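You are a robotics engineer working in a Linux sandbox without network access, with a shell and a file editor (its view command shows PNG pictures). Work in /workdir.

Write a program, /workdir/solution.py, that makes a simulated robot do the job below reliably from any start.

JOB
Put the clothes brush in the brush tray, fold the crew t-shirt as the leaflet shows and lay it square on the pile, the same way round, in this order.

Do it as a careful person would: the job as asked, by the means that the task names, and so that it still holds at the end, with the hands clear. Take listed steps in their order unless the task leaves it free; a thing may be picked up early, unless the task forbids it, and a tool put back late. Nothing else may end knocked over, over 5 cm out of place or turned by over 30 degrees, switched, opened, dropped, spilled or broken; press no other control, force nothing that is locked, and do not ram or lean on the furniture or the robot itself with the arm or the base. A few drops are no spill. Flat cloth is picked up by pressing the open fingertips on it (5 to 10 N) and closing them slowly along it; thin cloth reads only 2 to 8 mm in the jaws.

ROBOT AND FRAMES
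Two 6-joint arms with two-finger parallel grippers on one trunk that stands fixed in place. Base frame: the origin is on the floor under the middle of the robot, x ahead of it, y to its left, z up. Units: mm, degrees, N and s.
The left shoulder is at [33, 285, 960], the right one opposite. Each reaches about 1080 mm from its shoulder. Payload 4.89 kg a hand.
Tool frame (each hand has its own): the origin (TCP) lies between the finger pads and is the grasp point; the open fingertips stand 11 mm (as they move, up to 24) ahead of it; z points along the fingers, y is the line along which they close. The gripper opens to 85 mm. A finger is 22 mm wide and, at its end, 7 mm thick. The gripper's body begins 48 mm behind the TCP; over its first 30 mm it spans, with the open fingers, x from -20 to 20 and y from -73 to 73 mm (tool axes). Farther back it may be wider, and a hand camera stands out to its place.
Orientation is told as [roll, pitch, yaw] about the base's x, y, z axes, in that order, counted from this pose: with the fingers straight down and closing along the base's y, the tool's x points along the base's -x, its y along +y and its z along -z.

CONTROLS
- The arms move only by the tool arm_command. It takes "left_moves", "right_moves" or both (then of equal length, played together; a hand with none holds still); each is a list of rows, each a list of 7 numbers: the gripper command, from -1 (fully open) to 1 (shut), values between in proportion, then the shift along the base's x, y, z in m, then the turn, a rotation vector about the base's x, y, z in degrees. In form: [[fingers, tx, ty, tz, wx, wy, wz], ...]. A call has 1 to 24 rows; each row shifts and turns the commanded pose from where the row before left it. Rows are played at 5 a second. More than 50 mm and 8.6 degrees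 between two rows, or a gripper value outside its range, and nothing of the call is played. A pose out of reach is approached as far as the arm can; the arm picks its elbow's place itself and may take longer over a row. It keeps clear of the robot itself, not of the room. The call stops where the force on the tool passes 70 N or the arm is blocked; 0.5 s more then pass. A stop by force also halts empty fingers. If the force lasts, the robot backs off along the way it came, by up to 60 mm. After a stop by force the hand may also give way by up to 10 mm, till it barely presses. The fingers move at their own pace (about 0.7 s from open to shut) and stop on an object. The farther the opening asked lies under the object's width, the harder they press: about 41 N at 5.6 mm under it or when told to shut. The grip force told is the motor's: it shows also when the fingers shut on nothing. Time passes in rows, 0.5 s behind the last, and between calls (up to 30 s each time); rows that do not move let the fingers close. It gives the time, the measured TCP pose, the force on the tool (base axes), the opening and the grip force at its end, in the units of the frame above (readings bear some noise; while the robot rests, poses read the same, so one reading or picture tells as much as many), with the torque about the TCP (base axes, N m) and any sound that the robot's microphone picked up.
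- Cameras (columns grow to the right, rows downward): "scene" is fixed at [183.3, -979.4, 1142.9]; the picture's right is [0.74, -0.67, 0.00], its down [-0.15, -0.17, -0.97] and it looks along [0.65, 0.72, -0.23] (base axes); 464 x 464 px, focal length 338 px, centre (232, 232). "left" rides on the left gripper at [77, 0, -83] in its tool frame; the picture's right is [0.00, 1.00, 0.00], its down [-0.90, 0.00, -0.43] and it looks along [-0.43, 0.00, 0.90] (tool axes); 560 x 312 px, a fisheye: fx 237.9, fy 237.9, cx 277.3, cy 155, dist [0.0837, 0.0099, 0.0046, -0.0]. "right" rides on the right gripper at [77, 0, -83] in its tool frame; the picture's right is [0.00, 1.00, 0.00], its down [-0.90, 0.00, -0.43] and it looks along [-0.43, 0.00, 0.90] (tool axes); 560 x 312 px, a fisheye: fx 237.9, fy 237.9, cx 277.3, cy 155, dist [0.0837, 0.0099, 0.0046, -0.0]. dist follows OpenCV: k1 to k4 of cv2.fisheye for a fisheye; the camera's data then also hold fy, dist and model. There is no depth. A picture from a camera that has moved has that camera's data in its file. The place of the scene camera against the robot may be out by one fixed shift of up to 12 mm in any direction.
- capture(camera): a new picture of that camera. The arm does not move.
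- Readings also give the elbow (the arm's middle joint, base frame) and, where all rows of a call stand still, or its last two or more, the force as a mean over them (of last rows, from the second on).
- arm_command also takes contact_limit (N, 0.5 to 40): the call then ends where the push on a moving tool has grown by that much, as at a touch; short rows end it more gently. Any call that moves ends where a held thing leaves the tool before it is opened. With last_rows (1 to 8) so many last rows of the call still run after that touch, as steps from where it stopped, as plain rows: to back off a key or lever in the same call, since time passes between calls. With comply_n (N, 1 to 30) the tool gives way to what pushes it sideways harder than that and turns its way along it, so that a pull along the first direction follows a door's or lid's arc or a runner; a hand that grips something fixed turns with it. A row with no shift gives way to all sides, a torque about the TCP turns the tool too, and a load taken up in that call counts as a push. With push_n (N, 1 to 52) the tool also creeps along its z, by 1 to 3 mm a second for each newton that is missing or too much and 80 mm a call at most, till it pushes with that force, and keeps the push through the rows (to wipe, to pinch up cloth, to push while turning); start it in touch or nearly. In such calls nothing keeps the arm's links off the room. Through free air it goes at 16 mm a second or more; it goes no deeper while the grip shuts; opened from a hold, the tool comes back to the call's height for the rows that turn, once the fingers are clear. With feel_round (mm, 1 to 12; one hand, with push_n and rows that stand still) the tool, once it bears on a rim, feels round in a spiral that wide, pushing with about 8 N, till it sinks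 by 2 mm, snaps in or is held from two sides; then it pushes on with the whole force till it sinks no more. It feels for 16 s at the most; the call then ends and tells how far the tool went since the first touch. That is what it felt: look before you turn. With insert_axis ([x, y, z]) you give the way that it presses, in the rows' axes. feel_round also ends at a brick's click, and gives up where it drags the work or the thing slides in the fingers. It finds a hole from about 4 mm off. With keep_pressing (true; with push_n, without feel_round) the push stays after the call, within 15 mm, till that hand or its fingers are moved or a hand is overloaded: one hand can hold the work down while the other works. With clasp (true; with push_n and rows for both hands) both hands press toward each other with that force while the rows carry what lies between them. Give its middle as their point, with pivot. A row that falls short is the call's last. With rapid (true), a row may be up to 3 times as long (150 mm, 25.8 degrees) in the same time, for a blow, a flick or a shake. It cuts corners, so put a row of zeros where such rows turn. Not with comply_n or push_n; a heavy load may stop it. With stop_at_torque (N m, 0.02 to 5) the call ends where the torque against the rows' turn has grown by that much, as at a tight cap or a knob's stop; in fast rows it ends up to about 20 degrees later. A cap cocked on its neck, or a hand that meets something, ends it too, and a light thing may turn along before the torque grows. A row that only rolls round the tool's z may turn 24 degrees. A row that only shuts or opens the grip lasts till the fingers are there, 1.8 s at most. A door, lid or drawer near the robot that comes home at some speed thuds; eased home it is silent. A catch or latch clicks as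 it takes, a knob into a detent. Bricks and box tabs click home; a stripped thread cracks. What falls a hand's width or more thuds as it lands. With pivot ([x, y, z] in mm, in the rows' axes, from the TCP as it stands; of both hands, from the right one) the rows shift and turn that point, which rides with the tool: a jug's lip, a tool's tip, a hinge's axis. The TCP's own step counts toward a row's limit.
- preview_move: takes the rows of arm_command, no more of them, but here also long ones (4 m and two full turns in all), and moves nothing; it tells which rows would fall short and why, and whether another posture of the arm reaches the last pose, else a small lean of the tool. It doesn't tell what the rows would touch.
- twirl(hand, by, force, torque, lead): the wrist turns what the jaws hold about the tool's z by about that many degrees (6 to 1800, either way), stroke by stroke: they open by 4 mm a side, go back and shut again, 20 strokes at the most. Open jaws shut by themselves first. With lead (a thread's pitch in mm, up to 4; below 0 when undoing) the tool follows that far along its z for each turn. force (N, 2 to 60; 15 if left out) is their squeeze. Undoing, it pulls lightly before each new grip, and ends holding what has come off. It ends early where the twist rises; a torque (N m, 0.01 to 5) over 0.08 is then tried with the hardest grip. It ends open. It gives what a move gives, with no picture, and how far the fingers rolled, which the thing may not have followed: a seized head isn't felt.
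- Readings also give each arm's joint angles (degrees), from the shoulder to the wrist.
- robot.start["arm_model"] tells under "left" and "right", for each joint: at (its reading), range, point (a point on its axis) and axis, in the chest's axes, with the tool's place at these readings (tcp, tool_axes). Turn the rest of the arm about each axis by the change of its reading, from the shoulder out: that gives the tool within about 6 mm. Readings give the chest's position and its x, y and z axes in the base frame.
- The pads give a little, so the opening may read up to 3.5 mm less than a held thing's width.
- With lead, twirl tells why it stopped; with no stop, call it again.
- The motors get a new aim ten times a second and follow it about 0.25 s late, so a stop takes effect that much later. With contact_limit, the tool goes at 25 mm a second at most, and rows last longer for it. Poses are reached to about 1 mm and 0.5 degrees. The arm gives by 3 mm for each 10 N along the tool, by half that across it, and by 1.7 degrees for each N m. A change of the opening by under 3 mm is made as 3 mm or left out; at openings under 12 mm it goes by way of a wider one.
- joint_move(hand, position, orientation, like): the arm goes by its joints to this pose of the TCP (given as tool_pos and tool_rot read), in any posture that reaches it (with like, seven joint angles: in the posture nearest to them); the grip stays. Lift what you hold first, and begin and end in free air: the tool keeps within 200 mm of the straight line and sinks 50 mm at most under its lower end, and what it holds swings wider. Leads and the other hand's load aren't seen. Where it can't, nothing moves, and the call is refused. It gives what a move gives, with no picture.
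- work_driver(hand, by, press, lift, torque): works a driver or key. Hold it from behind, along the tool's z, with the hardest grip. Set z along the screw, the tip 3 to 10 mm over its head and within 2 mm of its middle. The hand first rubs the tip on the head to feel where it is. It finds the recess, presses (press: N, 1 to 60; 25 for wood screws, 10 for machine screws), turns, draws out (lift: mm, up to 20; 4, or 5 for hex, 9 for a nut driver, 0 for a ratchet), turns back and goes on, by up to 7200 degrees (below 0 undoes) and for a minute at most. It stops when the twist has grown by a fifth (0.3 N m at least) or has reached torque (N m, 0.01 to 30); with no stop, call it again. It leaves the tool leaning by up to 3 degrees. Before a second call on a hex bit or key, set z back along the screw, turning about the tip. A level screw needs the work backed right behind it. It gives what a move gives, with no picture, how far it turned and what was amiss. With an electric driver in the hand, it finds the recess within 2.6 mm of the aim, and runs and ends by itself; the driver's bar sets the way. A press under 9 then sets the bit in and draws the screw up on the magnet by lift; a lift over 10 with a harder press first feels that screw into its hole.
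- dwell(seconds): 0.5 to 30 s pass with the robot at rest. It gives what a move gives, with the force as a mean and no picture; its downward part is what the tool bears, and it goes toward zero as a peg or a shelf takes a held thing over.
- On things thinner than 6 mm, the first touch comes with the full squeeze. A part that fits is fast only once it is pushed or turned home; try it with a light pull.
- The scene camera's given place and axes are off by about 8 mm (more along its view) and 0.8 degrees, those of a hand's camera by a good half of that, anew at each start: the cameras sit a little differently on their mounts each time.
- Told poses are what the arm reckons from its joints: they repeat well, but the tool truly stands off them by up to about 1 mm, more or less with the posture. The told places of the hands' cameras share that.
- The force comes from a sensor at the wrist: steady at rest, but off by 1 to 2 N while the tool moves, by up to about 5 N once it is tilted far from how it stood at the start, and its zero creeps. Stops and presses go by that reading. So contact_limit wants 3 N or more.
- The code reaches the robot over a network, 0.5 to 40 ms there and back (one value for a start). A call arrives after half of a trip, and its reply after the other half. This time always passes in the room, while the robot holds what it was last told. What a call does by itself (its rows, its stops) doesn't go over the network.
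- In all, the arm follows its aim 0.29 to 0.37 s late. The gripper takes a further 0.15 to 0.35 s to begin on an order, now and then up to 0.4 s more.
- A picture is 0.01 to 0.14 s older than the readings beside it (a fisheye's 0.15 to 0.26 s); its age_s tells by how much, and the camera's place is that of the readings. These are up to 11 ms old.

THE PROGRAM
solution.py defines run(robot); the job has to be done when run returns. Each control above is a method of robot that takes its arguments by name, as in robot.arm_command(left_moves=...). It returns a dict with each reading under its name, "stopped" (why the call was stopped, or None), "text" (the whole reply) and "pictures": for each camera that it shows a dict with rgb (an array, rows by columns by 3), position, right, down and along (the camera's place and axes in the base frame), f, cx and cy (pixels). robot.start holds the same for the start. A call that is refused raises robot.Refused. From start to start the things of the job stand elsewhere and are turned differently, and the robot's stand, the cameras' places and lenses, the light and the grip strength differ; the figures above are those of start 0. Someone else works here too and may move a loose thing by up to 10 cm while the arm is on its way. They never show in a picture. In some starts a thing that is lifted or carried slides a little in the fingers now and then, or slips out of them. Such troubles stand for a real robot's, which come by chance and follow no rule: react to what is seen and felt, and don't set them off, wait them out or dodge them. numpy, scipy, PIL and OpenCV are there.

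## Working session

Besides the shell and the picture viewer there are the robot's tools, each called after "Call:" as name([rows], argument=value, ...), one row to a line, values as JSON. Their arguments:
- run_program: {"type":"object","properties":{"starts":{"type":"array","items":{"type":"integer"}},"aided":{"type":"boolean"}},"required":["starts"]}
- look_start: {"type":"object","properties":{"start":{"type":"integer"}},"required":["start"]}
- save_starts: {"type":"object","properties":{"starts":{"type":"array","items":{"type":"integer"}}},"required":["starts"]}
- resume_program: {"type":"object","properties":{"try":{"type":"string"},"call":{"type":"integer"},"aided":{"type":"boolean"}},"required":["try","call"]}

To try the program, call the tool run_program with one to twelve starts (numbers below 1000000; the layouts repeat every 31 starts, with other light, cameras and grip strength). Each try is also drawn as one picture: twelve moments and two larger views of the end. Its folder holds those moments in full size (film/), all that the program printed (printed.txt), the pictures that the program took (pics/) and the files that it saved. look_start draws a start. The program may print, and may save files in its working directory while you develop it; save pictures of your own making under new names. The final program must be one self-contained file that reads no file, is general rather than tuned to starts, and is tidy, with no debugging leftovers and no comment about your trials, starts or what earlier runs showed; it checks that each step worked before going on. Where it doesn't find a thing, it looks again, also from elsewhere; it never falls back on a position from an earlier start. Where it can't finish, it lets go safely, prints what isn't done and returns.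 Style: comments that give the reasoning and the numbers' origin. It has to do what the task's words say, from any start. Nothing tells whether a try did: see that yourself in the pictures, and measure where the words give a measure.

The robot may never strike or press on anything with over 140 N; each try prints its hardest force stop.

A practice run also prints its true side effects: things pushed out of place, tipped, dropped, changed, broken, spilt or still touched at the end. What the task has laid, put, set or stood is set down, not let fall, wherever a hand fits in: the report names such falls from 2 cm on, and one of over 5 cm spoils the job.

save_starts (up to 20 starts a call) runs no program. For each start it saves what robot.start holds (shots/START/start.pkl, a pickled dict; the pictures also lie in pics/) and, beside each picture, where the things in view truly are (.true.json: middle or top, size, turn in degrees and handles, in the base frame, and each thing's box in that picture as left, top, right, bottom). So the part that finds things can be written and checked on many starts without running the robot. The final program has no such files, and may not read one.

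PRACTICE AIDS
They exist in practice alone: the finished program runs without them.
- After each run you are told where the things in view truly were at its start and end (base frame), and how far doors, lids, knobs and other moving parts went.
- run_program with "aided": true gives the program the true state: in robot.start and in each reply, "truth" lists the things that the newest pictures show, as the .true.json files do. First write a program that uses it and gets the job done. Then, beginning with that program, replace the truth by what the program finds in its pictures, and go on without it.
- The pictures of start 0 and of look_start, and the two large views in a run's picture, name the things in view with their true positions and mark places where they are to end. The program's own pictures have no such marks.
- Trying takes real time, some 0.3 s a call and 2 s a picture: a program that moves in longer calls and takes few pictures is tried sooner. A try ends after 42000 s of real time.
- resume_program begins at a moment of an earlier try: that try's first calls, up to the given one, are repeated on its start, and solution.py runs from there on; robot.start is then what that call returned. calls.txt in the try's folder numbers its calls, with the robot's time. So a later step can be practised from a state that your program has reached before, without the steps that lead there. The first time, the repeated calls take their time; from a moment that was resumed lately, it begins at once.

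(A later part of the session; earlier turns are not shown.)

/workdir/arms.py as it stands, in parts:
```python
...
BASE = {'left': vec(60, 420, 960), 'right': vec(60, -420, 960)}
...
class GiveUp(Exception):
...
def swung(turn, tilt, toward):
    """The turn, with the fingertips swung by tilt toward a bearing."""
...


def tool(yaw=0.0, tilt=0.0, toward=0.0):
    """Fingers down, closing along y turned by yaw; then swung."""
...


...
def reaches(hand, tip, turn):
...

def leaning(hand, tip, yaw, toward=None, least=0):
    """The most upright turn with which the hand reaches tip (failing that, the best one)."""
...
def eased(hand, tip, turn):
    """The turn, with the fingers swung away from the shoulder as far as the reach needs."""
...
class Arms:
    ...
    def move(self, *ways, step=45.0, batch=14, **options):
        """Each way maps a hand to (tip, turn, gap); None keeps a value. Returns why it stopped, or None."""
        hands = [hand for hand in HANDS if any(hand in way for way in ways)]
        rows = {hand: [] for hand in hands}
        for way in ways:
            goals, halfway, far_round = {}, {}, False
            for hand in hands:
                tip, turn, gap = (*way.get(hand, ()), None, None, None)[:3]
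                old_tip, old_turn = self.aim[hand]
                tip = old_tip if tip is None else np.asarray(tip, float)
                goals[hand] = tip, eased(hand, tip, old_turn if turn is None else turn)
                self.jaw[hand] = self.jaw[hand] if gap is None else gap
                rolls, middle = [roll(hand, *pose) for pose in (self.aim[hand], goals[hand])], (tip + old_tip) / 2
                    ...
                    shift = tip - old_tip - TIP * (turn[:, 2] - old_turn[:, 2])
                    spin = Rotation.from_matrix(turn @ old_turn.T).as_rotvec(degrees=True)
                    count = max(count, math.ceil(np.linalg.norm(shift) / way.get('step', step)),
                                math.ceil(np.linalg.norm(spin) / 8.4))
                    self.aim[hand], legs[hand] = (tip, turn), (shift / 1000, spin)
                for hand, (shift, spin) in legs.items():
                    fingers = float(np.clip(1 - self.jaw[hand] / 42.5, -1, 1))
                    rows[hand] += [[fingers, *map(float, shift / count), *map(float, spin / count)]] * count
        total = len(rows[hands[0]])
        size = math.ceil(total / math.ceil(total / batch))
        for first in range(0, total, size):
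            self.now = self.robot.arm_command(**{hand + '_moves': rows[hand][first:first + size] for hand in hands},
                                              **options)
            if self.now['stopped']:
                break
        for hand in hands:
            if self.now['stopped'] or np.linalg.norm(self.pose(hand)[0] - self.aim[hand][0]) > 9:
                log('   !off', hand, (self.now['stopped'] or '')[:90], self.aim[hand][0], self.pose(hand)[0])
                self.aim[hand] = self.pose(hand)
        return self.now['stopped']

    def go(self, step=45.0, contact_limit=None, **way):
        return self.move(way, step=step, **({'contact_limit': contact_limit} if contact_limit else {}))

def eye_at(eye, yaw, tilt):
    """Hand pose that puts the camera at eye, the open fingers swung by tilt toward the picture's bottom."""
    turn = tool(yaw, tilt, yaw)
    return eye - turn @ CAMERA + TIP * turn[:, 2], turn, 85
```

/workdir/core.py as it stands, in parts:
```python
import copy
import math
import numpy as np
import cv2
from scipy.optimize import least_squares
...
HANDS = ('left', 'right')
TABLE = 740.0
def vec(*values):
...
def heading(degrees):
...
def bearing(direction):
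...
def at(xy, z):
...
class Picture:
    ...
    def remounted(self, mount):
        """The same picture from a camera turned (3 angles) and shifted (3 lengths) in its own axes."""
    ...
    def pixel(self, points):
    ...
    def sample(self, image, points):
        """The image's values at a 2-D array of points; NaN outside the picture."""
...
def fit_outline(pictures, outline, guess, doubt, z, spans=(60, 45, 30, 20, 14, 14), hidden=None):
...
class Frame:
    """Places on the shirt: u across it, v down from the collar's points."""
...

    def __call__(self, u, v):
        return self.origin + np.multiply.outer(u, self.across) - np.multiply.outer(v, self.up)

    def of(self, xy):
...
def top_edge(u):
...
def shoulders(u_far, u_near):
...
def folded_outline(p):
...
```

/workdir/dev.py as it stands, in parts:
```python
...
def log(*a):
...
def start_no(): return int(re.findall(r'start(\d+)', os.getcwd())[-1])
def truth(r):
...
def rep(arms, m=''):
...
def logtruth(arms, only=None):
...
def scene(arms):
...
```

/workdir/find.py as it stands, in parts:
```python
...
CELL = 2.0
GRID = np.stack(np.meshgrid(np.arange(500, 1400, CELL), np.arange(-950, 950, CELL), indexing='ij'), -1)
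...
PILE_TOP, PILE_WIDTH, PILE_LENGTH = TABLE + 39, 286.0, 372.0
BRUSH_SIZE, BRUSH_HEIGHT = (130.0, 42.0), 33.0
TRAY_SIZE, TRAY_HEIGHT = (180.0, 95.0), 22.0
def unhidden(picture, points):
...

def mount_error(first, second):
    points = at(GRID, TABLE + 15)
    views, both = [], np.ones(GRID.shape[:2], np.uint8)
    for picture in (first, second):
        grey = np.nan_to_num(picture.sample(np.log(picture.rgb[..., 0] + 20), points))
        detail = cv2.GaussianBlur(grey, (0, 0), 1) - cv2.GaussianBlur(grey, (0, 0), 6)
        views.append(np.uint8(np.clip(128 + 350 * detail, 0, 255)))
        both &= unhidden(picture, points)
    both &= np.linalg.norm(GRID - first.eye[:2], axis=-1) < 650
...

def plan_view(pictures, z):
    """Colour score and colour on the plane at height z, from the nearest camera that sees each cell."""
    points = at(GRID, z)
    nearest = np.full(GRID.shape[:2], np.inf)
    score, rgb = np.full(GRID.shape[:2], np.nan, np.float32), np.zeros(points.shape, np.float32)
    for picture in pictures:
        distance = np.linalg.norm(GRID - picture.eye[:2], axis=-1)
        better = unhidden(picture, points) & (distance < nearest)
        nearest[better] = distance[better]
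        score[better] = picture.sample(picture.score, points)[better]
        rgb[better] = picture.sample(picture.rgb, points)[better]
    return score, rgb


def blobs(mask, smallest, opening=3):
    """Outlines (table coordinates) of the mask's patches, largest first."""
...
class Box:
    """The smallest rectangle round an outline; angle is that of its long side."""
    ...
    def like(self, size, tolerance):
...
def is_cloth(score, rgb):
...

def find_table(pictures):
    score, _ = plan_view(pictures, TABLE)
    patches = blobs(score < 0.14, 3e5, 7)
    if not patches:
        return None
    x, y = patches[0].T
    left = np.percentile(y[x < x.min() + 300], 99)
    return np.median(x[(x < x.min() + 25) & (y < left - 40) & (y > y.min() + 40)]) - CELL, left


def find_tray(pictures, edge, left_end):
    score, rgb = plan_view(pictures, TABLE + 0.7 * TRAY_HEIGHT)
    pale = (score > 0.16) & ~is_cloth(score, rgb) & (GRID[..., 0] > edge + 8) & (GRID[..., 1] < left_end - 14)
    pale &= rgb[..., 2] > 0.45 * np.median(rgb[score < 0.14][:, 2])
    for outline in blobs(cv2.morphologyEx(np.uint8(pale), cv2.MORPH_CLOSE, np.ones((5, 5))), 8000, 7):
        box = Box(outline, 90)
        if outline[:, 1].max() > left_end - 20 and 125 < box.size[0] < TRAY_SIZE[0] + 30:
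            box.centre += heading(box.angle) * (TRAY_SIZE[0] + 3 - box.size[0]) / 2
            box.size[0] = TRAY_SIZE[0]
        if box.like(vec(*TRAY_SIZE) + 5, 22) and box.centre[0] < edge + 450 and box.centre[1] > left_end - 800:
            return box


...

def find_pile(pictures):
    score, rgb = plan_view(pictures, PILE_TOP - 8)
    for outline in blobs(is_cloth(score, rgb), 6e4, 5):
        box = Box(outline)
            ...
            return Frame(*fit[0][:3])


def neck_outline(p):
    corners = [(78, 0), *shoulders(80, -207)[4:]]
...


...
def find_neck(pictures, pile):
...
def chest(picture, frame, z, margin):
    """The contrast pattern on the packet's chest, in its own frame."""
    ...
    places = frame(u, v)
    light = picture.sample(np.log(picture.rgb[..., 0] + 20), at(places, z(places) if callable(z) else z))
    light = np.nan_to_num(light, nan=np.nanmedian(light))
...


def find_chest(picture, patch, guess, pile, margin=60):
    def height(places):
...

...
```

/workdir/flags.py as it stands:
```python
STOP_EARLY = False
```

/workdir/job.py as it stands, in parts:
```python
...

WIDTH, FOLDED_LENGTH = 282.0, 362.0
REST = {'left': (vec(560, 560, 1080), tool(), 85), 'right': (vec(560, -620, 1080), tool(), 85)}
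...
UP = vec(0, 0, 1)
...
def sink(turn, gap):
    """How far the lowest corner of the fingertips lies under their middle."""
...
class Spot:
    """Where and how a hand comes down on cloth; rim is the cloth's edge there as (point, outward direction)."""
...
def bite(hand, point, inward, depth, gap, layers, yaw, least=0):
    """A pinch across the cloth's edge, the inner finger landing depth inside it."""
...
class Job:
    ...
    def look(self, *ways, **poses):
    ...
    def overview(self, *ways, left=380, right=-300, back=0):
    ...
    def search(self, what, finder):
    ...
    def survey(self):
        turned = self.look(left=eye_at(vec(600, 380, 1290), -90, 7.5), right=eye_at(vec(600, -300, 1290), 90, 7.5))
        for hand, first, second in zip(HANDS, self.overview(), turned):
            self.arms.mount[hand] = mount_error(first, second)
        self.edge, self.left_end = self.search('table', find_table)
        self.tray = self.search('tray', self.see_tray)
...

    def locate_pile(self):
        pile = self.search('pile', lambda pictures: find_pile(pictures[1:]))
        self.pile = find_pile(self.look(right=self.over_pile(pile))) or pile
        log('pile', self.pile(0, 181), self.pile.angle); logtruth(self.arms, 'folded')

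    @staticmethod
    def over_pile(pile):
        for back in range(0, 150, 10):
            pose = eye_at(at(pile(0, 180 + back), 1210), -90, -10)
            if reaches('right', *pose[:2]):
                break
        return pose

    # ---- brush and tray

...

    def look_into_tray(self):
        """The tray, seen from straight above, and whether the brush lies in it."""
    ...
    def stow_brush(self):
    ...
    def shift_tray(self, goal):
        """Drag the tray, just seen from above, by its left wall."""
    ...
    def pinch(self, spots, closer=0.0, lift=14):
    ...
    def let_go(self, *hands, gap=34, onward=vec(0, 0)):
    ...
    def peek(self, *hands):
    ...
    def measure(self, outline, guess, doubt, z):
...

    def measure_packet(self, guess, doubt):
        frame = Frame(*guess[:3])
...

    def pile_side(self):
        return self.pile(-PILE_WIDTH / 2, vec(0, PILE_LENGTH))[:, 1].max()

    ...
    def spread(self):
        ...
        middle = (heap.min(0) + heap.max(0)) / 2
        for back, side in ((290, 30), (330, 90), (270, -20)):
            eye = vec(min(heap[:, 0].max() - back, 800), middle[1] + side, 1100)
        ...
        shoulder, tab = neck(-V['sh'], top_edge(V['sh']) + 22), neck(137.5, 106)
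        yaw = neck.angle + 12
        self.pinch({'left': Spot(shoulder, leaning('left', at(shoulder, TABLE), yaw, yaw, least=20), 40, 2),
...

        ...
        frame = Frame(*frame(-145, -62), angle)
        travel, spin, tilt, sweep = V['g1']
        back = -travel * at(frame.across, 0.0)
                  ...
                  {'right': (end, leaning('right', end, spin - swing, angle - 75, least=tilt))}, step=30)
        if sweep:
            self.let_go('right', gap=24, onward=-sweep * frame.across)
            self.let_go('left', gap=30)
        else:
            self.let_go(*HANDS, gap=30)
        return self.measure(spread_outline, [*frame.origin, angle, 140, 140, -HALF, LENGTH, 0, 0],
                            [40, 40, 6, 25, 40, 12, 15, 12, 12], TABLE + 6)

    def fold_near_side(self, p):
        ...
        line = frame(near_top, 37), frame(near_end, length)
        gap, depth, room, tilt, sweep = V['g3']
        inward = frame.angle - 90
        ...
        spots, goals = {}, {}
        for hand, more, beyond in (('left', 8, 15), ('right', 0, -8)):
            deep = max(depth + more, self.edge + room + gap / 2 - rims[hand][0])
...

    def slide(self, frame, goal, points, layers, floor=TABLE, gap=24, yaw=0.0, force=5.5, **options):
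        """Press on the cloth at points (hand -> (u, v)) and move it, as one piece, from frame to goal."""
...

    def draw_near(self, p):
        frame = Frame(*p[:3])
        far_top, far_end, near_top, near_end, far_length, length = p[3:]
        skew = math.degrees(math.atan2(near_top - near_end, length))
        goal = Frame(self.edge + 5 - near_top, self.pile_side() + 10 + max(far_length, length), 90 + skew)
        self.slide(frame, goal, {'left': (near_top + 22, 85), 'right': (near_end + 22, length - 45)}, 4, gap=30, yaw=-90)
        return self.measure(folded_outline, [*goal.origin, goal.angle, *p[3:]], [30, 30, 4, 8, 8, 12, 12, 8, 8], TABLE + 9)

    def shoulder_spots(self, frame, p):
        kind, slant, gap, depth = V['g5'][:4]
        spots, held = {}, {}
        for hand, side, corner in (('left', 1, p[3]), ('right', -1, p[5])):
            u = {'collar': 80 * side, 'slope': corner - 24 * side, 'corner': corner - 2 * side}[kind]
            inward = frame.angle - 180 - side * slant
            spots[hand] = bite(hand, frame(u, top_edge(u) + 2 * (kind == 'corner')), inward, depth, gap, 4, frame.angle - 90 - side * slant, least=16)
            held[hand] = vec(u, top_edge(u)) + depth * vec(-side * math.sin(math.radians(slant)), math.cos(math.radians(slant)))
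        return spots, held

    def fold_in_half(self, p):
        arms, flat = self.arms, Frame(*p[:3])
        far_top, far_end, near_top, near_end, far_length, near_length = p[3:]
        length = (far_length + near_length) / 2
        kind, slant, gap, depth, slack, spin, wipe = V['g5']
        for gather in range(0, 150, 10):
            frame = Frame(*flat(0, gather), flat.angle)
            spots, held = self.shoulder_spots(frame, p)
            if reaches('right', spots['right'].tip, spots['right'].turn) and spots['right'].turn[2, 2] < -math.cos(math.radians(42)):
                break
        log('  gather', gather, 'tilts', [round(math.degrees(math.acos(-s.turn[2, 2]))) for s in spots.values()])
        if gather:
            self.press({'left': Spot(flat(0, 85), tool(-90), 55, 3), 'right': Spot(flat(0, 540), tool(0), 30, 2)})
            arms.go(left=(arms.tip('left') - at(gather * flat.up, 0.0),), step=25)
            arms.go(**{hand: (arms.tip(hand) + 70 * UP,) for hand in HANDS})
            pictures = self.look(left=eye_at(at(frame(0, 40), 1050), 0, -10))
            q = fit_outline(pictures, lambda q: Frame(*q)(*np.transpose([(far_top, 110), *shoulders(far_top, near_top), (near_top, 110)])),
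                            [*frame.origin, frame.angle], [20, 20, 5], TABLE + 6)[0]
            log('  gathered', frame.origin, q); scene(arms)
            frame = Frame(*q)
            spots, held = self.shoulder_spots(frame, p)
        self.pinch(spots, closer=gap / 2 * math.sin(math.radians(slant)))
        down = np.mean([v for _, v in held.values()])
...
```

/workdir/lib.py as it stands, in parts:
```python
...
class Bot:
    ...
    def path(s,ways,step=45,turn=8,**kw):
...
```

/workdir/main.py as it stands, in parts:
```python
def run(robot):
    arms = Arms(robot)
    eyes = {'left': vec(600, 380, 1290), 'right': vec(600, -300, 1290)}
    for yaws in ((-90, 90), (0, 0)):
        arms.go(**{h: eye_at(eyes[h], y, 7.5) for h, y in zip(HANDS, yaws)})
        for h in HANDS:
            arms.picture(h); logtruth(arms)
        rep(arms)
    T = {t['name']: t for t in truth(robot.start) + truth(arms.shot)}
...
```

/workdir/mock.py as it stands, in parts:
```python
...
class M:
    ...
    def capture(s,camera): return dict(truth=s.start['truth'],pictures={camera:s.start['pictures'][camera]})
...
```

View /workdir/v/a.png

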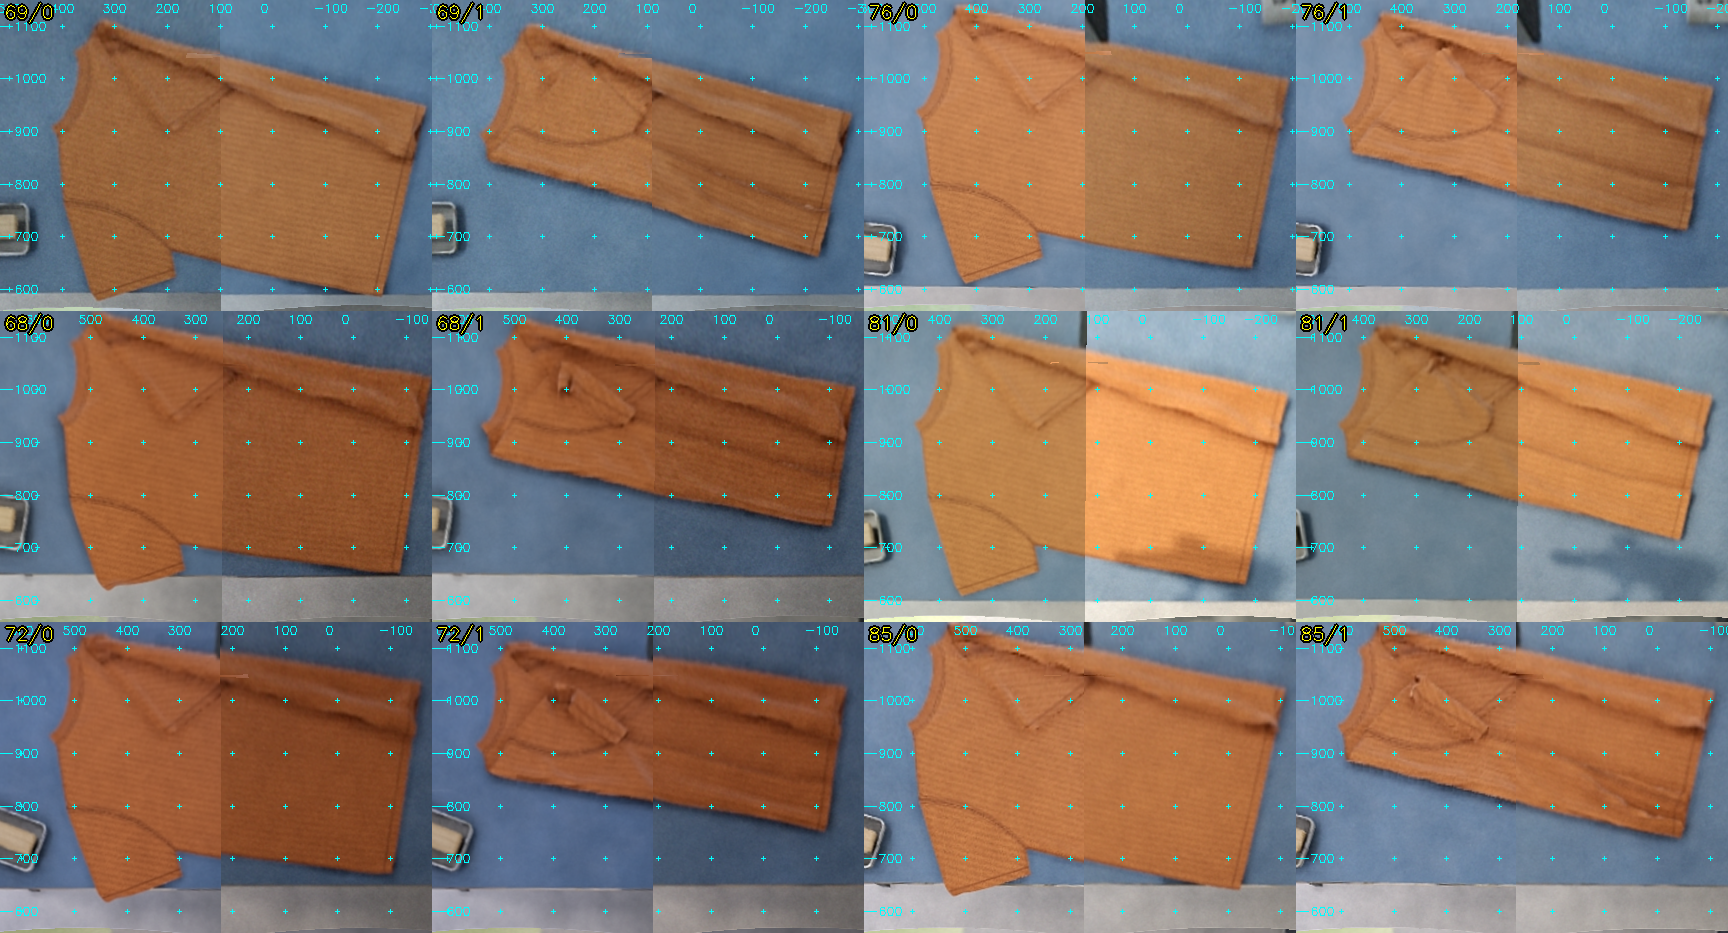

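```bash
cd /workdir; python - <<'EOF'
import re
f=open('find.py').read()
a=f.index('def mount_error');b=f.index('def plan_view')
f=f[:a]+'''def common_spots(first, second):
    """Details of the cloth as each of two pictures, taken from one place, puts them on the table."""
    points = at(GRID, TABLE + 15)
    views, both = [], np.uint8(np.linalg.norm(GRID - first.eye[:2], axis=-1) < 650)
    for picture in (first, second):
        grey = np.nan_to_num(picture.sample(np.log(picture.rgb[..., 0] + 20), points))
        detail = cv2.GaussianBlur(grey, (0, 0), 1) - cv2.GaussianBlur(grey, (0, 0), 6)
        views.append(np.uint8(np.clip(128 + 350 * detail, 0, 255)))
        both &= unhidden(picture, points)
    cloth = cv2.dilate(np.uint8(first.sample(first.score, points) > 0.8), np.ones((9, 9)))
    here = cv2.goodFeaturesToTrack(views[0], 150, 0.02, 6, mask=cv2.erode(both, np.ones((27, 27))) & cloth, blockSize=9)
    if here is None or len(here) < 10:
        return np.zeros((2, 0, 3))
    there, found, _ = cv2.calcOpticalFlowPyrLK(*views, here, None, winSize=(23, 23), maxLevel=2)
    return [at(GRID[0, 0] + CELL * cells[found[:, 0] > 0, 0, ::-1], TABLE + 15) for cells in (here, there)]


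def mount_error(first, *others):
    pairs = [(other, *common_spots(first, other)) for other in others]
    light = np.max([picture.rgb for picture in (first, *others)], 0).max(-1)[222:240].mean(0)
    dark = np.flatnonzero(light < 0.6 * np.percentile(light[225:330], 20))
    jaw_column = (dark[dark < 277].max(initial=0) + dark[dark > 277].min(initial=554)) / 2
    jaw_middle = first.eye + first.axes @ vec(0, 41, 117)

    def landing(picture, spots, mount):
        eye = picture.eye + picture.axes @ mount[3:]
        rays = (spots - picture.eye) @ Rotation.from_rotvec(picture.axes @ mount[:3], degrees=True).as_matrix().T
        return (eye + rays * (spots[:, 2:] - eye[2]) / rays[:, 2:])[:, :2]

    def misses(mount):
        apart = np.concatenate([landing(first, here, mount) - landing(other, there, mount) for other, here, there in pairs]).ravel()
        off_middle = first.remounted(mount).pixel(jaw_middle)[0] - jaw_column
        return [*apart / np.sqrt(1 + (apart / 3) ** 2) / 3, off_middle / 0.7, *mount / np.repeat([0.35, 4.0], 3)]

    return least_squares(misses, np.zeros(6)).x


'''+f[b:]
a=f.index('def find_table');b=f.index('def find_tray')
f=f[:a]+'''def find_table(pictures):
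    """The x of the table's near edge and the y of its left end."""
    patches = blobs(plan_view(pictures, TABLE)[0] < 0.14, 3e5, 7)
    if not patches:
        return None
    x, y = patches[0].T
    edge = np.median([x[y == column].min() for column in np.unique(y)])
    left_end = np.median([y[x == row].max() for row in np.unique(x[(x > edge) & (x < edge + 300)])])
    return float(edge - CELL), float(left_end + CELL)


'''+f[b:]
a=f.index('def find_chest')
f=f[:a]+'''def find_chest(picture, patch, guess, z, margin=60):
    best = (-1, guess)
    for spins in (np.arange(-18, 19, 3), np.arange(-2, 2.1, 0.5)):
        start = best[1]
        for spin in spins:
            frame = Frame.about(start(*PILE_MIDDLE), PILE_MIDDLE, start.angle + spin)
            _, match, _, cell = cv2.minMaxLoc(cv2.matchTemplate(chest(picture, frame, z, margin), patch, cv2.TM_CCOEFF_NORMED))
            if match > best[0]:
                best = match, Frame(*frame(*vec(*cell) * CELL - margin), frame.angle)
    return best[::-1]
'''
f=f.replace("at(places, z(places) if callable(z) else z)","at(places, z)")
f=f.replace("BRUSH_SIZE, BRUSH_HEIGHT =","PILE_MIDDLE = (0, 190)\nBRUSH_SIZE, BRUSH_HEIGHT =")
a=f.index('def find_pile');b=f.index('def neck_outline')
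f=f[:a]+'''def fit_pile(pictures, guess, z=PILE_TOP - 8):
    p, _, miss = fit_outline(pictures, folded_outline, [*guess.origin, guess.angle, *np.repeat([140, -140, 365], 2)],
                             [30, 30, 6, 4, 4, 4, 4, 6, 6], z, (45, 30, 20, 14, 14))
    log('  fit_pile', p, np.mean(np.abs(miss) < 8).round(2))
    return Frame(*p[:3]) if np.mean(np.abs(miss) < 8) > 0.55 else None


def find_pile(pictures):
    score, rgb = plan_view(pictures, PILE_TOP - 8)
    for outline in blobs(is_cloth(score, rgb), 6e4, 5):
        box = Box(outline)
        if box.like((PILE_LENGTH + 10, PILE_WIDTH + 10), 45):
            return fit_pile(pictures, Frame(*box.centre + heading(box.angle) * PILE_LENGTH / 2, box.angle))


'''+f[b:]
open('find.py','w').write(f)

c=open('core.py').read()
c=c.replace('''    def __call__(self, u, v):''','''    @classmethod
    def about(cls, place, point, angle):
        """The frame at this angle whose point (u, v) lies at place."""
        return cls(*place[:2] - cls(0, 0, angle)(*point), angle)

    def __call__(self, u, v):''')
open('core.py','w').write(c)

s=open('arms.py').read()
s=s.replace("        rows = {hand: [] for hand in hands}\n","        rows, ends = {hand: [] for hand in hands}, []\n")
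s=s.replace("        total = len(rows[hands[0]])\n","            ends.append(len(rows[hands[0]]))\n        total = ends[-1]\n")
s=s.replace("""        return self.now['stopped']

    def go""","""        stop = self.now['stopped']
        if stop and 'left the tool' in stop and all(self.jaw[hand] > 10 for hand in hands):
            row = first + int(re.search(r'\\d+', stop)[0])
            return self.move(*[way for way, end in zip(ways, ends) if end >= row], step=step, batch=batch, **options)
        return stop

    def go""")
s=s.replace("def eye_at(eye, yaw, tilt):","def eye_at(eye, yaw, tilt, aside=0.0):").replace("    turn = tool(yaw, tilt, yaw)\n","    turn = swung(tool(yaw, tilt, yaw), aside, yaw + 90)\n")
open('arms.py','w').write(s)
c=open('core.py').read().replace("import math\n","import math\nimport re\n");open('core.py','w').write(c)

j=open('job.py').read()
j=j.replace("WIDTH, FOLDED_LENGTH = 282.0, 362.0","WIDTH, FOLDED_LENGTH = 284.0, 365.0")
a=j.index("        turned = self.look(left=eye_at(vec(600, 380, 1290), -90");b=j.index("        self.edge, self.left_end = self.search")
j=j[:a]+'''        eyes = {'left': vec(600, 380, 1290), 'right': vec(600, -300, 1290)}
        turned = self.look(left=eye_at(eyes['left'], -90, 7.5), right=eye_at(eyes['right'], 90, 7.5))
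        tilted = self.look(left=eye_at(eyes['left'], 0, 7.5, -40), right=eye_at(eyes['right'], 0, 7.5, 40))
        for hand, *pictures in zip(HANDS, self.overview(), turned, tilted):
            self.arms.mount[hand] = mount_error(*pictures)
'''+j[b:]
a=j.index("    def locate_pile");b=j.index("    # ---- brush and tray")
j=j[:a]+'''    def locate_pile(self):
        self.see_pile(self.search('pile', lambda pictures: find_pile(pictures[1:])))

    def see_pile(self, guess, z=PILE_TOP - 8):
        for back in range(0, 150, 10):
            pose = eye_at(at(guess(0, 230 + back), 1230), 0, -8)
            if reaches('right', *pose[:2]):
                break
        self.pile_view, = self.look(right=pose)
        self.pile = fit_pile([self.pile_view], guess, z) or self.search('pile', find_pile)
        log('pile', self.pile(0, 181), self.pile.angle); logtruth(self.arms, 'folded')

'''+j[b:]
a=j.index("    def measure_packet");b=j.index("    def pile_side")
j=j[:a]+j[b:]
a=j.index("        for back, side in ((290, 30)");b=j.index("        yaw = neck.angle + 12")
j=j[:a]+'''        for back, side in ((270, 0), (310, 40), (250, -40)):
            eyes = [vec(heap[:, 0].max() - back, middle[1] + side + y, 1080) for y in (200, -170)]
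            pictures = self.look(left=eye_at(eyes[0], 0, 7.5), right=eye_at(eyes[1], 0, 7.5))
            necks = [neck for picture in pictures if (neck := find_neck([picture], self.pile))]
            log('necks', [(n.origin, round(n.angle, 1)) for n in necks])
            if necks:
                break
        else:
            raise GiveUp("the shirt's collar was not found")
        neck = Frame(*np.mean([[*each.origin, each.angle] for each in necks], 0))
        shoulder, tab = neck(-149, top_edge(149) + 28), neck(141.5, 113)
'''+j[b:]
j=j.replace("travel, spin, tilt, sweep = V['g1']","travel, spin, tilt, sweep = 147, -60, 40, 40")
j=j.replace("""        if sweep:
            self.let_go('right', gap=24, onward=-sweep * frame.across)
            self.let_go('left', gap=30)
        else:
            self.let_go(*HANDS, gap=30)
""","""        self.let_go('right', gap=24, onward=-sweep * frame.across)
        self.let_go('left', gap=30)
""")
j=j.replace("gap, depth, room, tilt, sweep = V['g3']","gap, depth, room, tilt, sweep = 40, 30, 3, 20, 45")
j=j.replace("(('left', 8, 15), ('right', 0, -8))","(('left', 8, -10), ('right', 0, -12))")
a=j.index("    def slide(self")
j=j[:a]+'''    def draw_near(self, p):
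        arms, frame = self.arms, Frame(*p[:3])
        far_top, far_end, near_top, near_end, far_length, length = p[3:]
        skew = math.degrees(math.atan2(near_top - near_end, length))
        collar_y = max(min(self.left_end - 200, 530), self.pile_side() + 10 + max(far_length, length))
        goal = Frame(self.edge + 16 - near_top, collar_y, 90 + skew)
        points = {'left': (near_top + 22, 85), 'right': (near_end + 22, length - 45)}
        spots = {}
        for hand, point in points.items():
            place = frame(*point)
            spots[hand] = Spot(place, leaning(hand, at(place, TABLE), frame.angle - 90, frame.angle - 90), 30, 4, force=5.5)
        self.press(spots)
        spin = Rotation.from_euler('z', goal.angle - frame.angle, degrees=True).as_matrix()
        arms.move({hand: (at(goal(*point), arms.tip(hand)[2]), spin @ arms.turn(hand)) for hand, point in points.items()}, step=32, batch=7)
        arms.go(**{hand: (arms.tip(hand) + 70 * UP,) for hand in HANDS})
        return self.measure(folded_outline, [*goal.origin, goal.angle, *p[3:]], [30, 30, 4, 8, 8, 12, 12, 8, 8], TABLE + 9)

    def pinch_end(self, p, gap, depth, layers):
        """Pinch both corners of the end opposite the collar. Returns the cloth's points at the fingertips."""
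        frame = Frame(*p[:3])
        _, far_end, _, near_end, far_length, near_length = p[3:]
        inset = min(24, (far_end - near_end - 232) / 2)
        inward = bearing(frame(far_end, far_length) - frame(near_end, near_length)) + 90
        far = bite('left', frame(far_end - inset, far_length), inward, depth, gap, layers, inward - 90)
        lean = round(math.degrees(math.acos(-far.turn[2, 2])))
        near = bite('right', frame(near_end + inset, near_length), inward, depth, gap, layers, inward - 90, least=lean + 6)
        log('  lean', lean)
        self.pinch({'left': far, 'right': near})
        return {hand: self.arms.tip(hand)[:2] + heading(inward) * gap / 2 for hand in HANDS}

    def fold_hem(self, p):
        arms, flat = self.arms, Frame(*p[:3])
        far_top, far_end, near_top, near_end, _, _ = p[3:]
        gap, depth, sweep, tilt = V['hem']
        held = {hand: flat.of(place) for hand, place in self.pinch_end(p, gap, depth, 4).items()}
        aside = (far_top + near_top - far_end - near_end) / 2
        crease = FOLDED_LENGTH + 4
        free = np.mean([v for _, v in held.values()]) - crease
        slide = max(flat(0, crease)[1] - 120, 25)
        frame = Frame(*flat(0, slide), flat.angle)
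        log('  held', held, 'free', free, 'slide', slide)

        def way(frame, along, height, part):
            poses = {}
            for hand, (u, v) in held.items():
                tip = at(frame(u + aside * part, crease + along * (v - crease)), TABLE + height)
                toward = bearing(tip - BASE[hand]) + (-15 if hand == 'left' else 15) * (part < 1)
                poses[hand] = (tip, leaning(hand, tip, frame.angle - 90, toward, least=12))
            if part == 1 and tilt:
                poses['left'] = (poses['left'][0], tool(frame.angle - 90, tilt, frame.angle - 180))
            return poses

        arms.move(way(frame, 160 / free, free - 5, 0.2), way(frame, 0, free - 5, 0.5), step=42)
        rep(arms, 'apex')
        arms.move({hand: () for hand in HANDS})
        collar = np.transpose([(far_top, 110), *shoulders(far_top, near_top), (near_top, 110)])
        q, _, miss = fit_outline([arms.picture(hand) for hand in HANDS], lambda q: Frame(*q)(*collar),
                                 [*frame.origin, frame.angle], [15, 30, 3], TABLE + 6)
        log('  collar', frame.origin, frame.angle, q, np.mean(np.abs(miss) < 6).round(2)); scene(arms)
        if np.mean(np.abs(miss) < 6) > 0.4:
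            frame = Frame(*q)
        arms.move(way(frame, -1, 32, 1), step=36)
        self.let_go(*HANDS, gap=26, onward=sweep * frame.up)
        far, near = (far_top + far_end) / 2, (near_top + near_end) / 2
        return self.measure(folded_outline, [*frame.origin, frame.angle, far_top, far, near_top, near, FOLDED_LENGTH, FOLDED_LENGTH],
                            [15, 20, 3, 6, 10, 6, 10, 25, 25], TABLE + 13)

    # ---- the pile

    def push_pile(self, goal):
        """One stroke with the open fingers against the lower shirt. Returns where the pile should now lie."""
        arms, frame = self.arms, self.pile
        way, spin = goal(*PILE_MIDDLE) - frame(*PILE_MIDDLE), goal.angle - frame.angle
        side = max((-90, 0, 90), key=lambda side: heading(frame.angle + spin / 2 + side) @ way)
        inward = heading(frame.angle + spin / 2 + side)
        leftward = vec(-inward[1], inward[0])
        length = max(way @ inward, 2)
        slant = np.clip(1.15 * (way @ leftward) / length, -0.45, 0.45)
        depth = PILE_WIDTH / 2 if side else 368 - PILE_MIDDLE[1]
        aside = np.clip(depth * slant + 125 ** 2 * math.radians(spin) / length, -85, 85)

        def pose(part, back=0.0, up=0.0):
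            angle = frame.angle + side + spin * part
            place = frame(*PILE_MIDDLE) + part * length * (inward + slant * leftward)
            place += aside * heading(angle - 90) - (depth + 4 + back) * heading(angle)
            turn = eased('right', at(place, TABLE + 5), tool(angle, 16, angle))
            return {'right': (at(place, TABLE + 6 + up + sink(turn, 85)), turn, 85)}

        log('  stroke side', side, 'slant', round(slant, 2), 'aside', round(aside), 'way', way, 'spin', round(spin, 1))
        arms.move(pose(0, 24, 90), pose(0, 24))
        arms.move(pose(0), pose(0.5), pose(1), step=28, batch=8)
        rep(arms, '  pushed')
        arms.move(pose(1, 20), pose(1, 30, 100))
        return Frame.about(frame(*PILE_MIDDLE) + length * (inward + slant / 1.15 * leftward), PILE_MIDDLE, goal.angle)

    def bring_pile(self, p):
        crease_y = folded_outline(p)[:, 1].min()
        goal = Frame.about(vec(self.edge + 188, min(crease_y - 205, -70)), PILE_MIDDLE, 5)
        log('goal', goal(0, 181))
        self.arms.go(left=REST['left'])
        self.see_pile(self.pile)
        self.pile_home = self.pile
        for _ in range(3):
            self.see_pile(self.push_pile(goal))
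            if np.linalg.norm(self.pile(*PILE_MIDDLE) - goal(*PILE_MIDDLE)) < 45:
                break
        self.print_patch = chest(self.pile_view, self.pile, PILE_TOP, 0)
        return p

    def turn_over(self, p):
        arms, flat, pile = self.arms, Frame(*p[:3]), self.pile
        far_top, far_end, near_top, near_end, far_length, near_length = p[3:]
        gap, depth, beyond, tilt, opening, low = V['lay']
        length = (far_length + near_length) / 2
        top, bottom = flat((far_top + near_top) / 2, 37), flat((far_end + near_end) / 2, length)
        packet = Frame.about(top, (0, 37), bearing(top - bottom))
        held = {hand: packet.of(place) for hand, place in self.pinch_end(p, gap, depth, 8).items()}
        down = np.mean([v for _, v in held.values()])
        log('  held', held)

        def hanging(place, angle, height):
            tips = {hand: at(place + u * heading(angle), height + v - down) for hand, (u, v) in held.items()}
            return {hand: (tip, leaning(hand, tip, angle, least=10)) for hand, tip in tips.items()}

        def laying(along, height, lean):
            tips = {hand: at(pile(-u, along + (v - down) * (along > 100)), PILE_TOP + height + (v - down) * (along <= 100))
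                    for hand, (u, v) in held.items()}
            return {hand: (tip, leaning(hand, tip, pile.angle + 90, pile.angle, least=lean)) for hand, tip in tips.items()}

        clear = PILE_TOP + down + 25
        lifted = packet(-30, down - 90)
        arms.move(hanging(packet(-10, down - 45), packet.angle - 90, TABLE + 190), hanging(lifted, packet.angle - 90, clear), step=42)
        rep(arms, 'hang'); self.peek(*HANDS)
        arms.move(hanging((lifted + pile(0, 110)) / 2, pile.angle + 55, clear), laying(-beyond, down + 20, 45), batch=9)
        rep(arms, 'over the pile'); self.peek(*HANDS)
        end = down + (365 - length) / 2
        arms.move(laying(-beyond + 5, down - 15, 45), laying(end - beyond - 10, low + 22, tilt), laying(end, low, tilt), step=32, batch=9)
        self.let_go(*HANDS, gap=opening)
        self.arms.go(left=REST['left'])
        self.see_pile(pile, PILE_TOP + 4)
        frame, match = find_chest(self.pile_view, self.print_patch, pile, PILE_TOP + 16)
        log('  print at', pile.of(frame(*PILE_MIDDLE)) - PILE_MIDDLE, frame.angle - pile.angle, match); rep(arms, '  measured'); scene(arms)
        self.inspect()

    def return_pile(self, _):
        for _ in range(4):
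            home, pile = self.pile_home, self.pile
            if np.linalg.norm(home(*PILE_MIDDLE) - pile(*PILE_MIDDLE)) + 3 * abs(home.angle - pile.angle) < 15:
                break
            self.see_pile(self.push_pile(home), PILE_TOP + 4)
        scene(self.arms)

    def inspect(self):
        self.look(right=eye_at(at(self.pile(330, 180), 900), self.pile.angle + 90, 30))
        self.arms.go(right=(self.arms.tip('right') + 120 * UP,))


def variant(k):
    return dict(hem=((40, 30, 0, 0), (30, 24, 35, 25), (40, 30, 35, 25))[k % 3],
                lay=((50, 40, 35, 50, 26, 20), (40, 30, 35, 50, 20, 16), (40, 30, 60, 36, 26, 20), (32, 26, 50, 58, 20, 14))[k % 4])


V = variant(start_no() // 31 - 3)


def run(robot):
    job = Job(robot)
    log(V)
    try:
        job.survey()
        job.stow_brush()
        home = job.tray.centre.copy()
        job.shift_tray(vec(home[0], job.left_end - 85))
        job.locate_pile()
        p = job.spread()
        for step in (job.fold_near_side, job.draw_near, job.fold_hem, job.bring_pile, job.turn_over, job.return_pile):
            log('==', step.__name__)
            p = step(p)
        job.look_into_tray(); job.shift_tray(home)
        job.overview()
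    except (GiveUp, robot.Refused) as trouble:
        print('Not done:', trouble); log('Not done:', trouble)
'''
open('job.py','w').write(j)
EOF
cat > stubs.py <<'EOF'

# rehearsal: finders stubbed, tips kept above the cloth
def rehearse(robot, floor=835):
    T = {t['name']: t for t in truth(robot.start)}
    c = T['orange crew t-shirt']['centre']; dx, dy = round(c[0] - 845), round(c[1] - 15)
    b = T['clothes brush']['centre']
    G = globals()
    pile = Frame.about(vec(b[0] + 14, b[1] - 12), (0, 181), (-10, 0, 13)[start_no() % 3])
    G['fit_outline'] = lambda pics, o, g, *a, **k: (np.array(g, float), None, np.zeros(3))
    G['find_neck'] = lambda *a: Frame(1051 + dx, 59 + dy, 1.3)
    G['find_pile'] = lambda *a: pile
    G['find_heap'] = lambda *a: np.array([[650 + dx, -310 + dy], [1052 + dx, 370 + dy]])
    G['edge_offsets'] = lambda pic, pts, *a: np.zeros(len(pts)); G['chest'] = lambda *a: None; G['find_chest'] = lambda p, pa, g, z: (g, 1)
    G['scene'] = lambda *a: None; G['logtruth'] = lambda *a: None
    Arms.picture = lambda s, h: None; Arms.gap = lambda s, h: 3.0
    old = Arms.move
    def move(s, *ways, **k):
        ways = [{h: (v if h == 'step' or not v or v[0] is None else (np.maximum(v[0], (-1e9, -1e9, floor)), *v[1:])) for h, v in w.items()} for w in ways]
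        return old(s, *ways, **k)
    Arms.move = move
    def press(s, spots):
        s.arms.move({h: (p.tip + 80 * UP, p.turn, p.gap) for h, p in spots.items()}, {h: (p.tip,) for h, p in spots.items()})
        rep(s.arms, 'press')
        if floor > 800 and start_no() < 31: s.arms.robot.capture(camera='scene')
    Job.press = press
    job = Job(robot); job.edge, job.left_end = 600 + dx, 650 + dy
    job.locate_pile()
    if floor < 800: p = job.fold_near_side(job.spread())
    else: p = vec(1000, 420 + dy, 78, 142, 140, -142, -140, 678, 682)
    for step in (job.draw_near, job.fold_hem, job.bring_pile, job.turn_over, job.return_pile):
        log('==', step.__name__); t = job.arms.now['t']
        if floor < 800: print(' ', step.__name__)
        p = step(p)
run = rehearse
EOF
cat > mock3.py <<'EOF'
import sys
args=sys.argv[1:];sys.argv=sys.argv[:1]
exec(open('mock.py').read())
for n in map(int,args):
    d=f'/tmp/mock/x_start{n}';os.makedirs(d,exist_ok=True);os.chdir(d);print('== start',n)
    if os.path.exists('log.txt'): os.remove('log.txt')
    G={};exec(compile(open('/workdir/solution.py').read(),'/workdir/solution.py','exec'),G)
    r=M(n);G['run'](r,0);print('  t',r.l['t'])
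EOF
sh mk.sh find.py dev.py flags.py job.py stubs.py; python mock3.py 0 9 1 2 6 23 10 2>&1 | awk '/REACH|ROLL/{c++; if(c<4)print; next}{c=0;print}'; grep -E "lean|held|goal|stroke|apex|hang|over the|before" /tmp/mock/x_start{0,23}/log.txt | cut -c12-200
```

```text
== start 0
  draw_near
  fold_hem
  bring_pile
  turn_over
  return_pile
  t 134.3
== start 9
  draw_near
  fold_hem
  bring_pile
  turn_over
  return_pile
  t 133.1
== start 1
  draw_near
  fold_hem
  bring_pile
  turn_over
  return_pile
  t 132.5
== start 2
  draw_near
  fold_hem
  bring_pile
  turn_over
  return_pile
  t 133.1
== start 6
  draw_near
  fold_hem
  bring_pile
  turn_over
  return_pile
  t 131.0
== start 23
  draw_near
  fold_hem
  bring_pile
  turn_over
  return_pile
  t 130.7
== start 10
  draw_near
  fold_hem
  bring_pile
  turn_over
  return_pile
  t 131.2
_start0/log.txt:hang span 585.0 tension 0.0 t=16.5 real=0 l:[ 450.  328. 1127.] F[0.0, 0.0, 0.0] gap 2.3/0.1 r:[ 450. -257. 1189.] F[0.0, 0.0, 0.0] gap 2.3/0.0 
_start0/log.txt:hang span 595.0 tension 0.0 t=17.2 real=0 l:[ 450.  338. 1127.] F[0.0, 0.0, 0.0] gap 2.3/0.1 r:[ 450. -257. 1189.] F[0.0, 0.0, 0.0] gap 2.3/0.0 
_start0/log.txt:hang span 605.0 tension 0.0 t=17.9 real=0 l:[ 450.  348. 1127.] F[0.0, 0.0, 0.0] gap 2.3/0.1 r:[ 450. -257. 1189.] F[0.0, 0.0, 0.0] gap 2.3/0.0 
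_start0/log.txt:hang span 615.0 tension 0.0 t=18.6 real=0 l:[ 450.  358. 1127.] F[0.0, 0.0, 0.0] gap 2.3/0.1 r:[ 450. -257. 1189.] F[0.0, 0.0, 0.0] gap 2.3/0.0 
_start0/log.txt:hang span 625.0 tension 0.0 t=19.3 real=0 l:[ 450.  368. 1127.] F[0.0, 0.0, 0.0] gap 2.3/0.1 r:[ 450. -257. 1189.] F[0.0, 0.0, 0.0] gap 2.3/0.0 
_start0/log.txt:  before letting go t=28.5 real=0 l:[1118.   377.4  761. ] F[0.0, 0.0, 0.0] gap 2.3/0.1 r:[ 906.2 -226.6  762. ] F[0.0, 0.0, 0.0] gap 2.3/0.0 
_start0/log.txt:  before letting go t=30.2 real=0 l:[1118.   377.4  761. ] F[0.0, 0.0, 0.0] gap 2.3/0.1 r:[ 838.2 -219.9  831.5] F[0.0, 0.0, 0.0] gap 24.0/0.0 
_start0/log.txt:  before letting go t=43.1 real=0 l:[985.3 312.5 765. ] F[0.0, 0.0, 0.0] gap 2.3/0.1 r:[ 774.2 -160.2  765. ] F[0.0, 0.0, 0.0] gap 2.3/0.0 
_start0/log.txt:  lean 52
_start0/log.txt:  held {'left': array([116., 647.]), 'right': array([-119.2,  647. ])} free 278.0 slide 25
_start0/log.txt:apex t=65.4 real=0 l:[ 875.    56.3 1013.1] F[0.0, 0.0, 0.0] gap 2.3/0.1 r:[ 640.    55.9 1013. ] F[0.0, 0.0, 0.0] gap 2.3/0.0 
_start0/log.txt:  before letting go t=68.8 real=0 l:[875.1 334.3 772.1] F[0.0, 0.0, 0.0] gap 2.3/0.1 r:[640. 334. 772.] F[0.0, 0.0, 0.0] gap 2.3/0.0 
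_start0/log.txt:goal [ 797.  -144.2]
_start0/log.txt:  stroke side 90 slant 0.18 aside 37 way [-38.1 349.4] spin 15.0
_start0/log.txt:  lean 9
_start0/log.txt:  held {'left': array([117.6, 335. ]), 'right': array([-117.6,  335. ])}
_start0/log.txt:hang t=97.9 real=1 l:[ 845.1  180.3 1139. ] F[0.0, 0.0, 0.0] gap 2.3/0.1 r:[ 610.   180.  1138.9] F[0.0, 0.0, 0.0] gap 2.3/0.0 
_start0/log.txt:over the pile t=102.1 real=1 l:[1001.7   -7.9 1133.9] F[0.0, 0.0, 0.0] gap 2.3/0.1 r:[1022.4 -242.5 1134. ] F[0.0, 0.0, 0.0] gap 2.3/0.0 
_start0/log.txt:  before letting go t=106.7 real=1 l:[633.1 -40.2 795. ] F[0.0, 0.0, 0.0] gap 2.3/0.1 r:[ 653.9 -274.7  795. ] F[0.0, 0.0, 0.0] gap 2.3/0.0 
_start0/log.txt:  stroke side -90 slant 0.18 aside 13 way [  38.1 -349.4] spin -15.0
_start23/log.txt:hang span 585.0 tension 0.0 t=16.9 real=0 l:[ 500.  503. 1127.] F[0.0, 0.0, 0.0] gap 2.3/0.0 r:[ 500.1  -82.  1189. ] F[0.0, 0.0, 0.0] gap 2.3/0.1 
_start23/log.txt:hang span 595.0 tension 0.0 t=17.6 real=0 l:[ 500.  513. 1127.] F[0.0, 0.0, 0.0] gap 2.3/0.0 r:[ 500.1  -82.  1189. ] F[0.0, 0.0, 0.0] gap 2.3/0.1 
_start23/log.txt:hang span 605.0 tension 0.0 t=18.3 real=0 l:[ 500.  523. 1127.] F[0.0, 0.0, 0.0] gap 2.3/0.0 r:[ 500.1  -82.  1189. ] F[0.0, 0.0, 0.0] gap 2.3/0.1 
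_start23/log.txt:hang span 615.0 tension 0.0 t=19.0 real=0 l:[ 500.  533. 1127.] F[0.0, 0.0, 0.0] gap 2.3/0.0 r:[ 500.1  -82.  1189. ] F[0.0, 0.0, 0.0] gap 2.3/0.1 
_start23/log.txt:hang span 625.0 tension 0.0 t=19.7 real=0 l:[ 500.  543. 1127.] F[0.0, 0.0, 0.0] gap 2.3/0.0 r:[ 500.1  -82.  1189. ] F[0.0, 0.0, 0.0] gap 2.3/0.1 
_start23/log.txt:  before letting go t=28.3 real=0 l:[1113.   554.6  761. ] F[0.0, 0.0, 0.0] gap 2.3/0.0 r:[925.2 -57.4 762. ] F[0.0, 0.0, 0.0] gap 2.3/0.1 
_start23/log.txt:  before letting go t=30.0 real=0 l:[1113.   554.6  761. ] F[0.0, 0.0, 0.0] gap 2.3/0.0 r:[857.  -53.4 831.5] F[0.0, 0.0, 0.0] gap 24.0/0.1 
_start23/log.txt:  before letting go t=41.6 real=0 l:[945.3 490.7 765.1] F[0.0, 0.0, 0.0] gap 2.3/0.0 r:[773.3   6.8 765. ] F[0.0, 0.0, 0.0] gap 2.3/0.1 
_start23/log.txt:  lean 40
_start23/log.txt:  held {'left': array([116., 647.]), 'right': array([-119.2,  647. ])} free 278.0 slide 51.05106010052816
_start23/log.txt:apex t=63.5 real=0 l:[ 925.   119.9 1013.2] F[0.0, 0.0, 0.0] gap 2.3/0.0 r:[ 690.1  119.9 1013.1] F[0.0, 0.0, 0.0] gap 2.3/0.1 
_start23/log.txt:  before letting go t=66.9 real=0 l:[925.  398.  772.2] F[0.0, 0.0, 0.0] gap 2.3/0.0 r:[690.2 397.9 772.1] F[0.0, 0.0, 0.0] gap 2.3/0.1 
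_start23/log.txt:goal [847.  -80.2]
_start23/log.txt:  stroke side 90 slant 0.02 aside -6 way [-43.2 248. ] spin -8.0
_start23/log.txt:  lean 9
_start23/log.txt:  held {'left': array([117.6, 335. ]), 'right': array([-117.6,  335. ])}
_start23/log.txt:hang t=95.7 real=1 l:[ 894.9  243.9 1139.1] F[0.0, 0.0, 0.0] gap 2.3/0.0 r:[ 659.9  243.9 1139.1] F[0.0, 0.0, 0.0] gap 2.3/0.1 
_start23/log.txt:over the pile t=99.9 real=1 l:[1051.5   55.7 1134.1] F[0.0, 0.0, 0.0] gap 2.3/0.0 r:[1072.2 -178.5 1134.1] F[0.0, 0.0, 0.0] gap 2.3/0.1 
_start23/log.txt:  before letting go t=104.5 real=1 l:[682.9  23.4 795.1] F[0.0, 0.0, 0.0] gap 2.3/0.0 r:[ 703.6 -210.8  795.1] F[0.0, 0.0, 0.0] gap 2.3/0.1 
_start23/log.txt:  stroke side -90 slant 0.02 aside 11 way [  43.2 -248. ] spin 8.0
```

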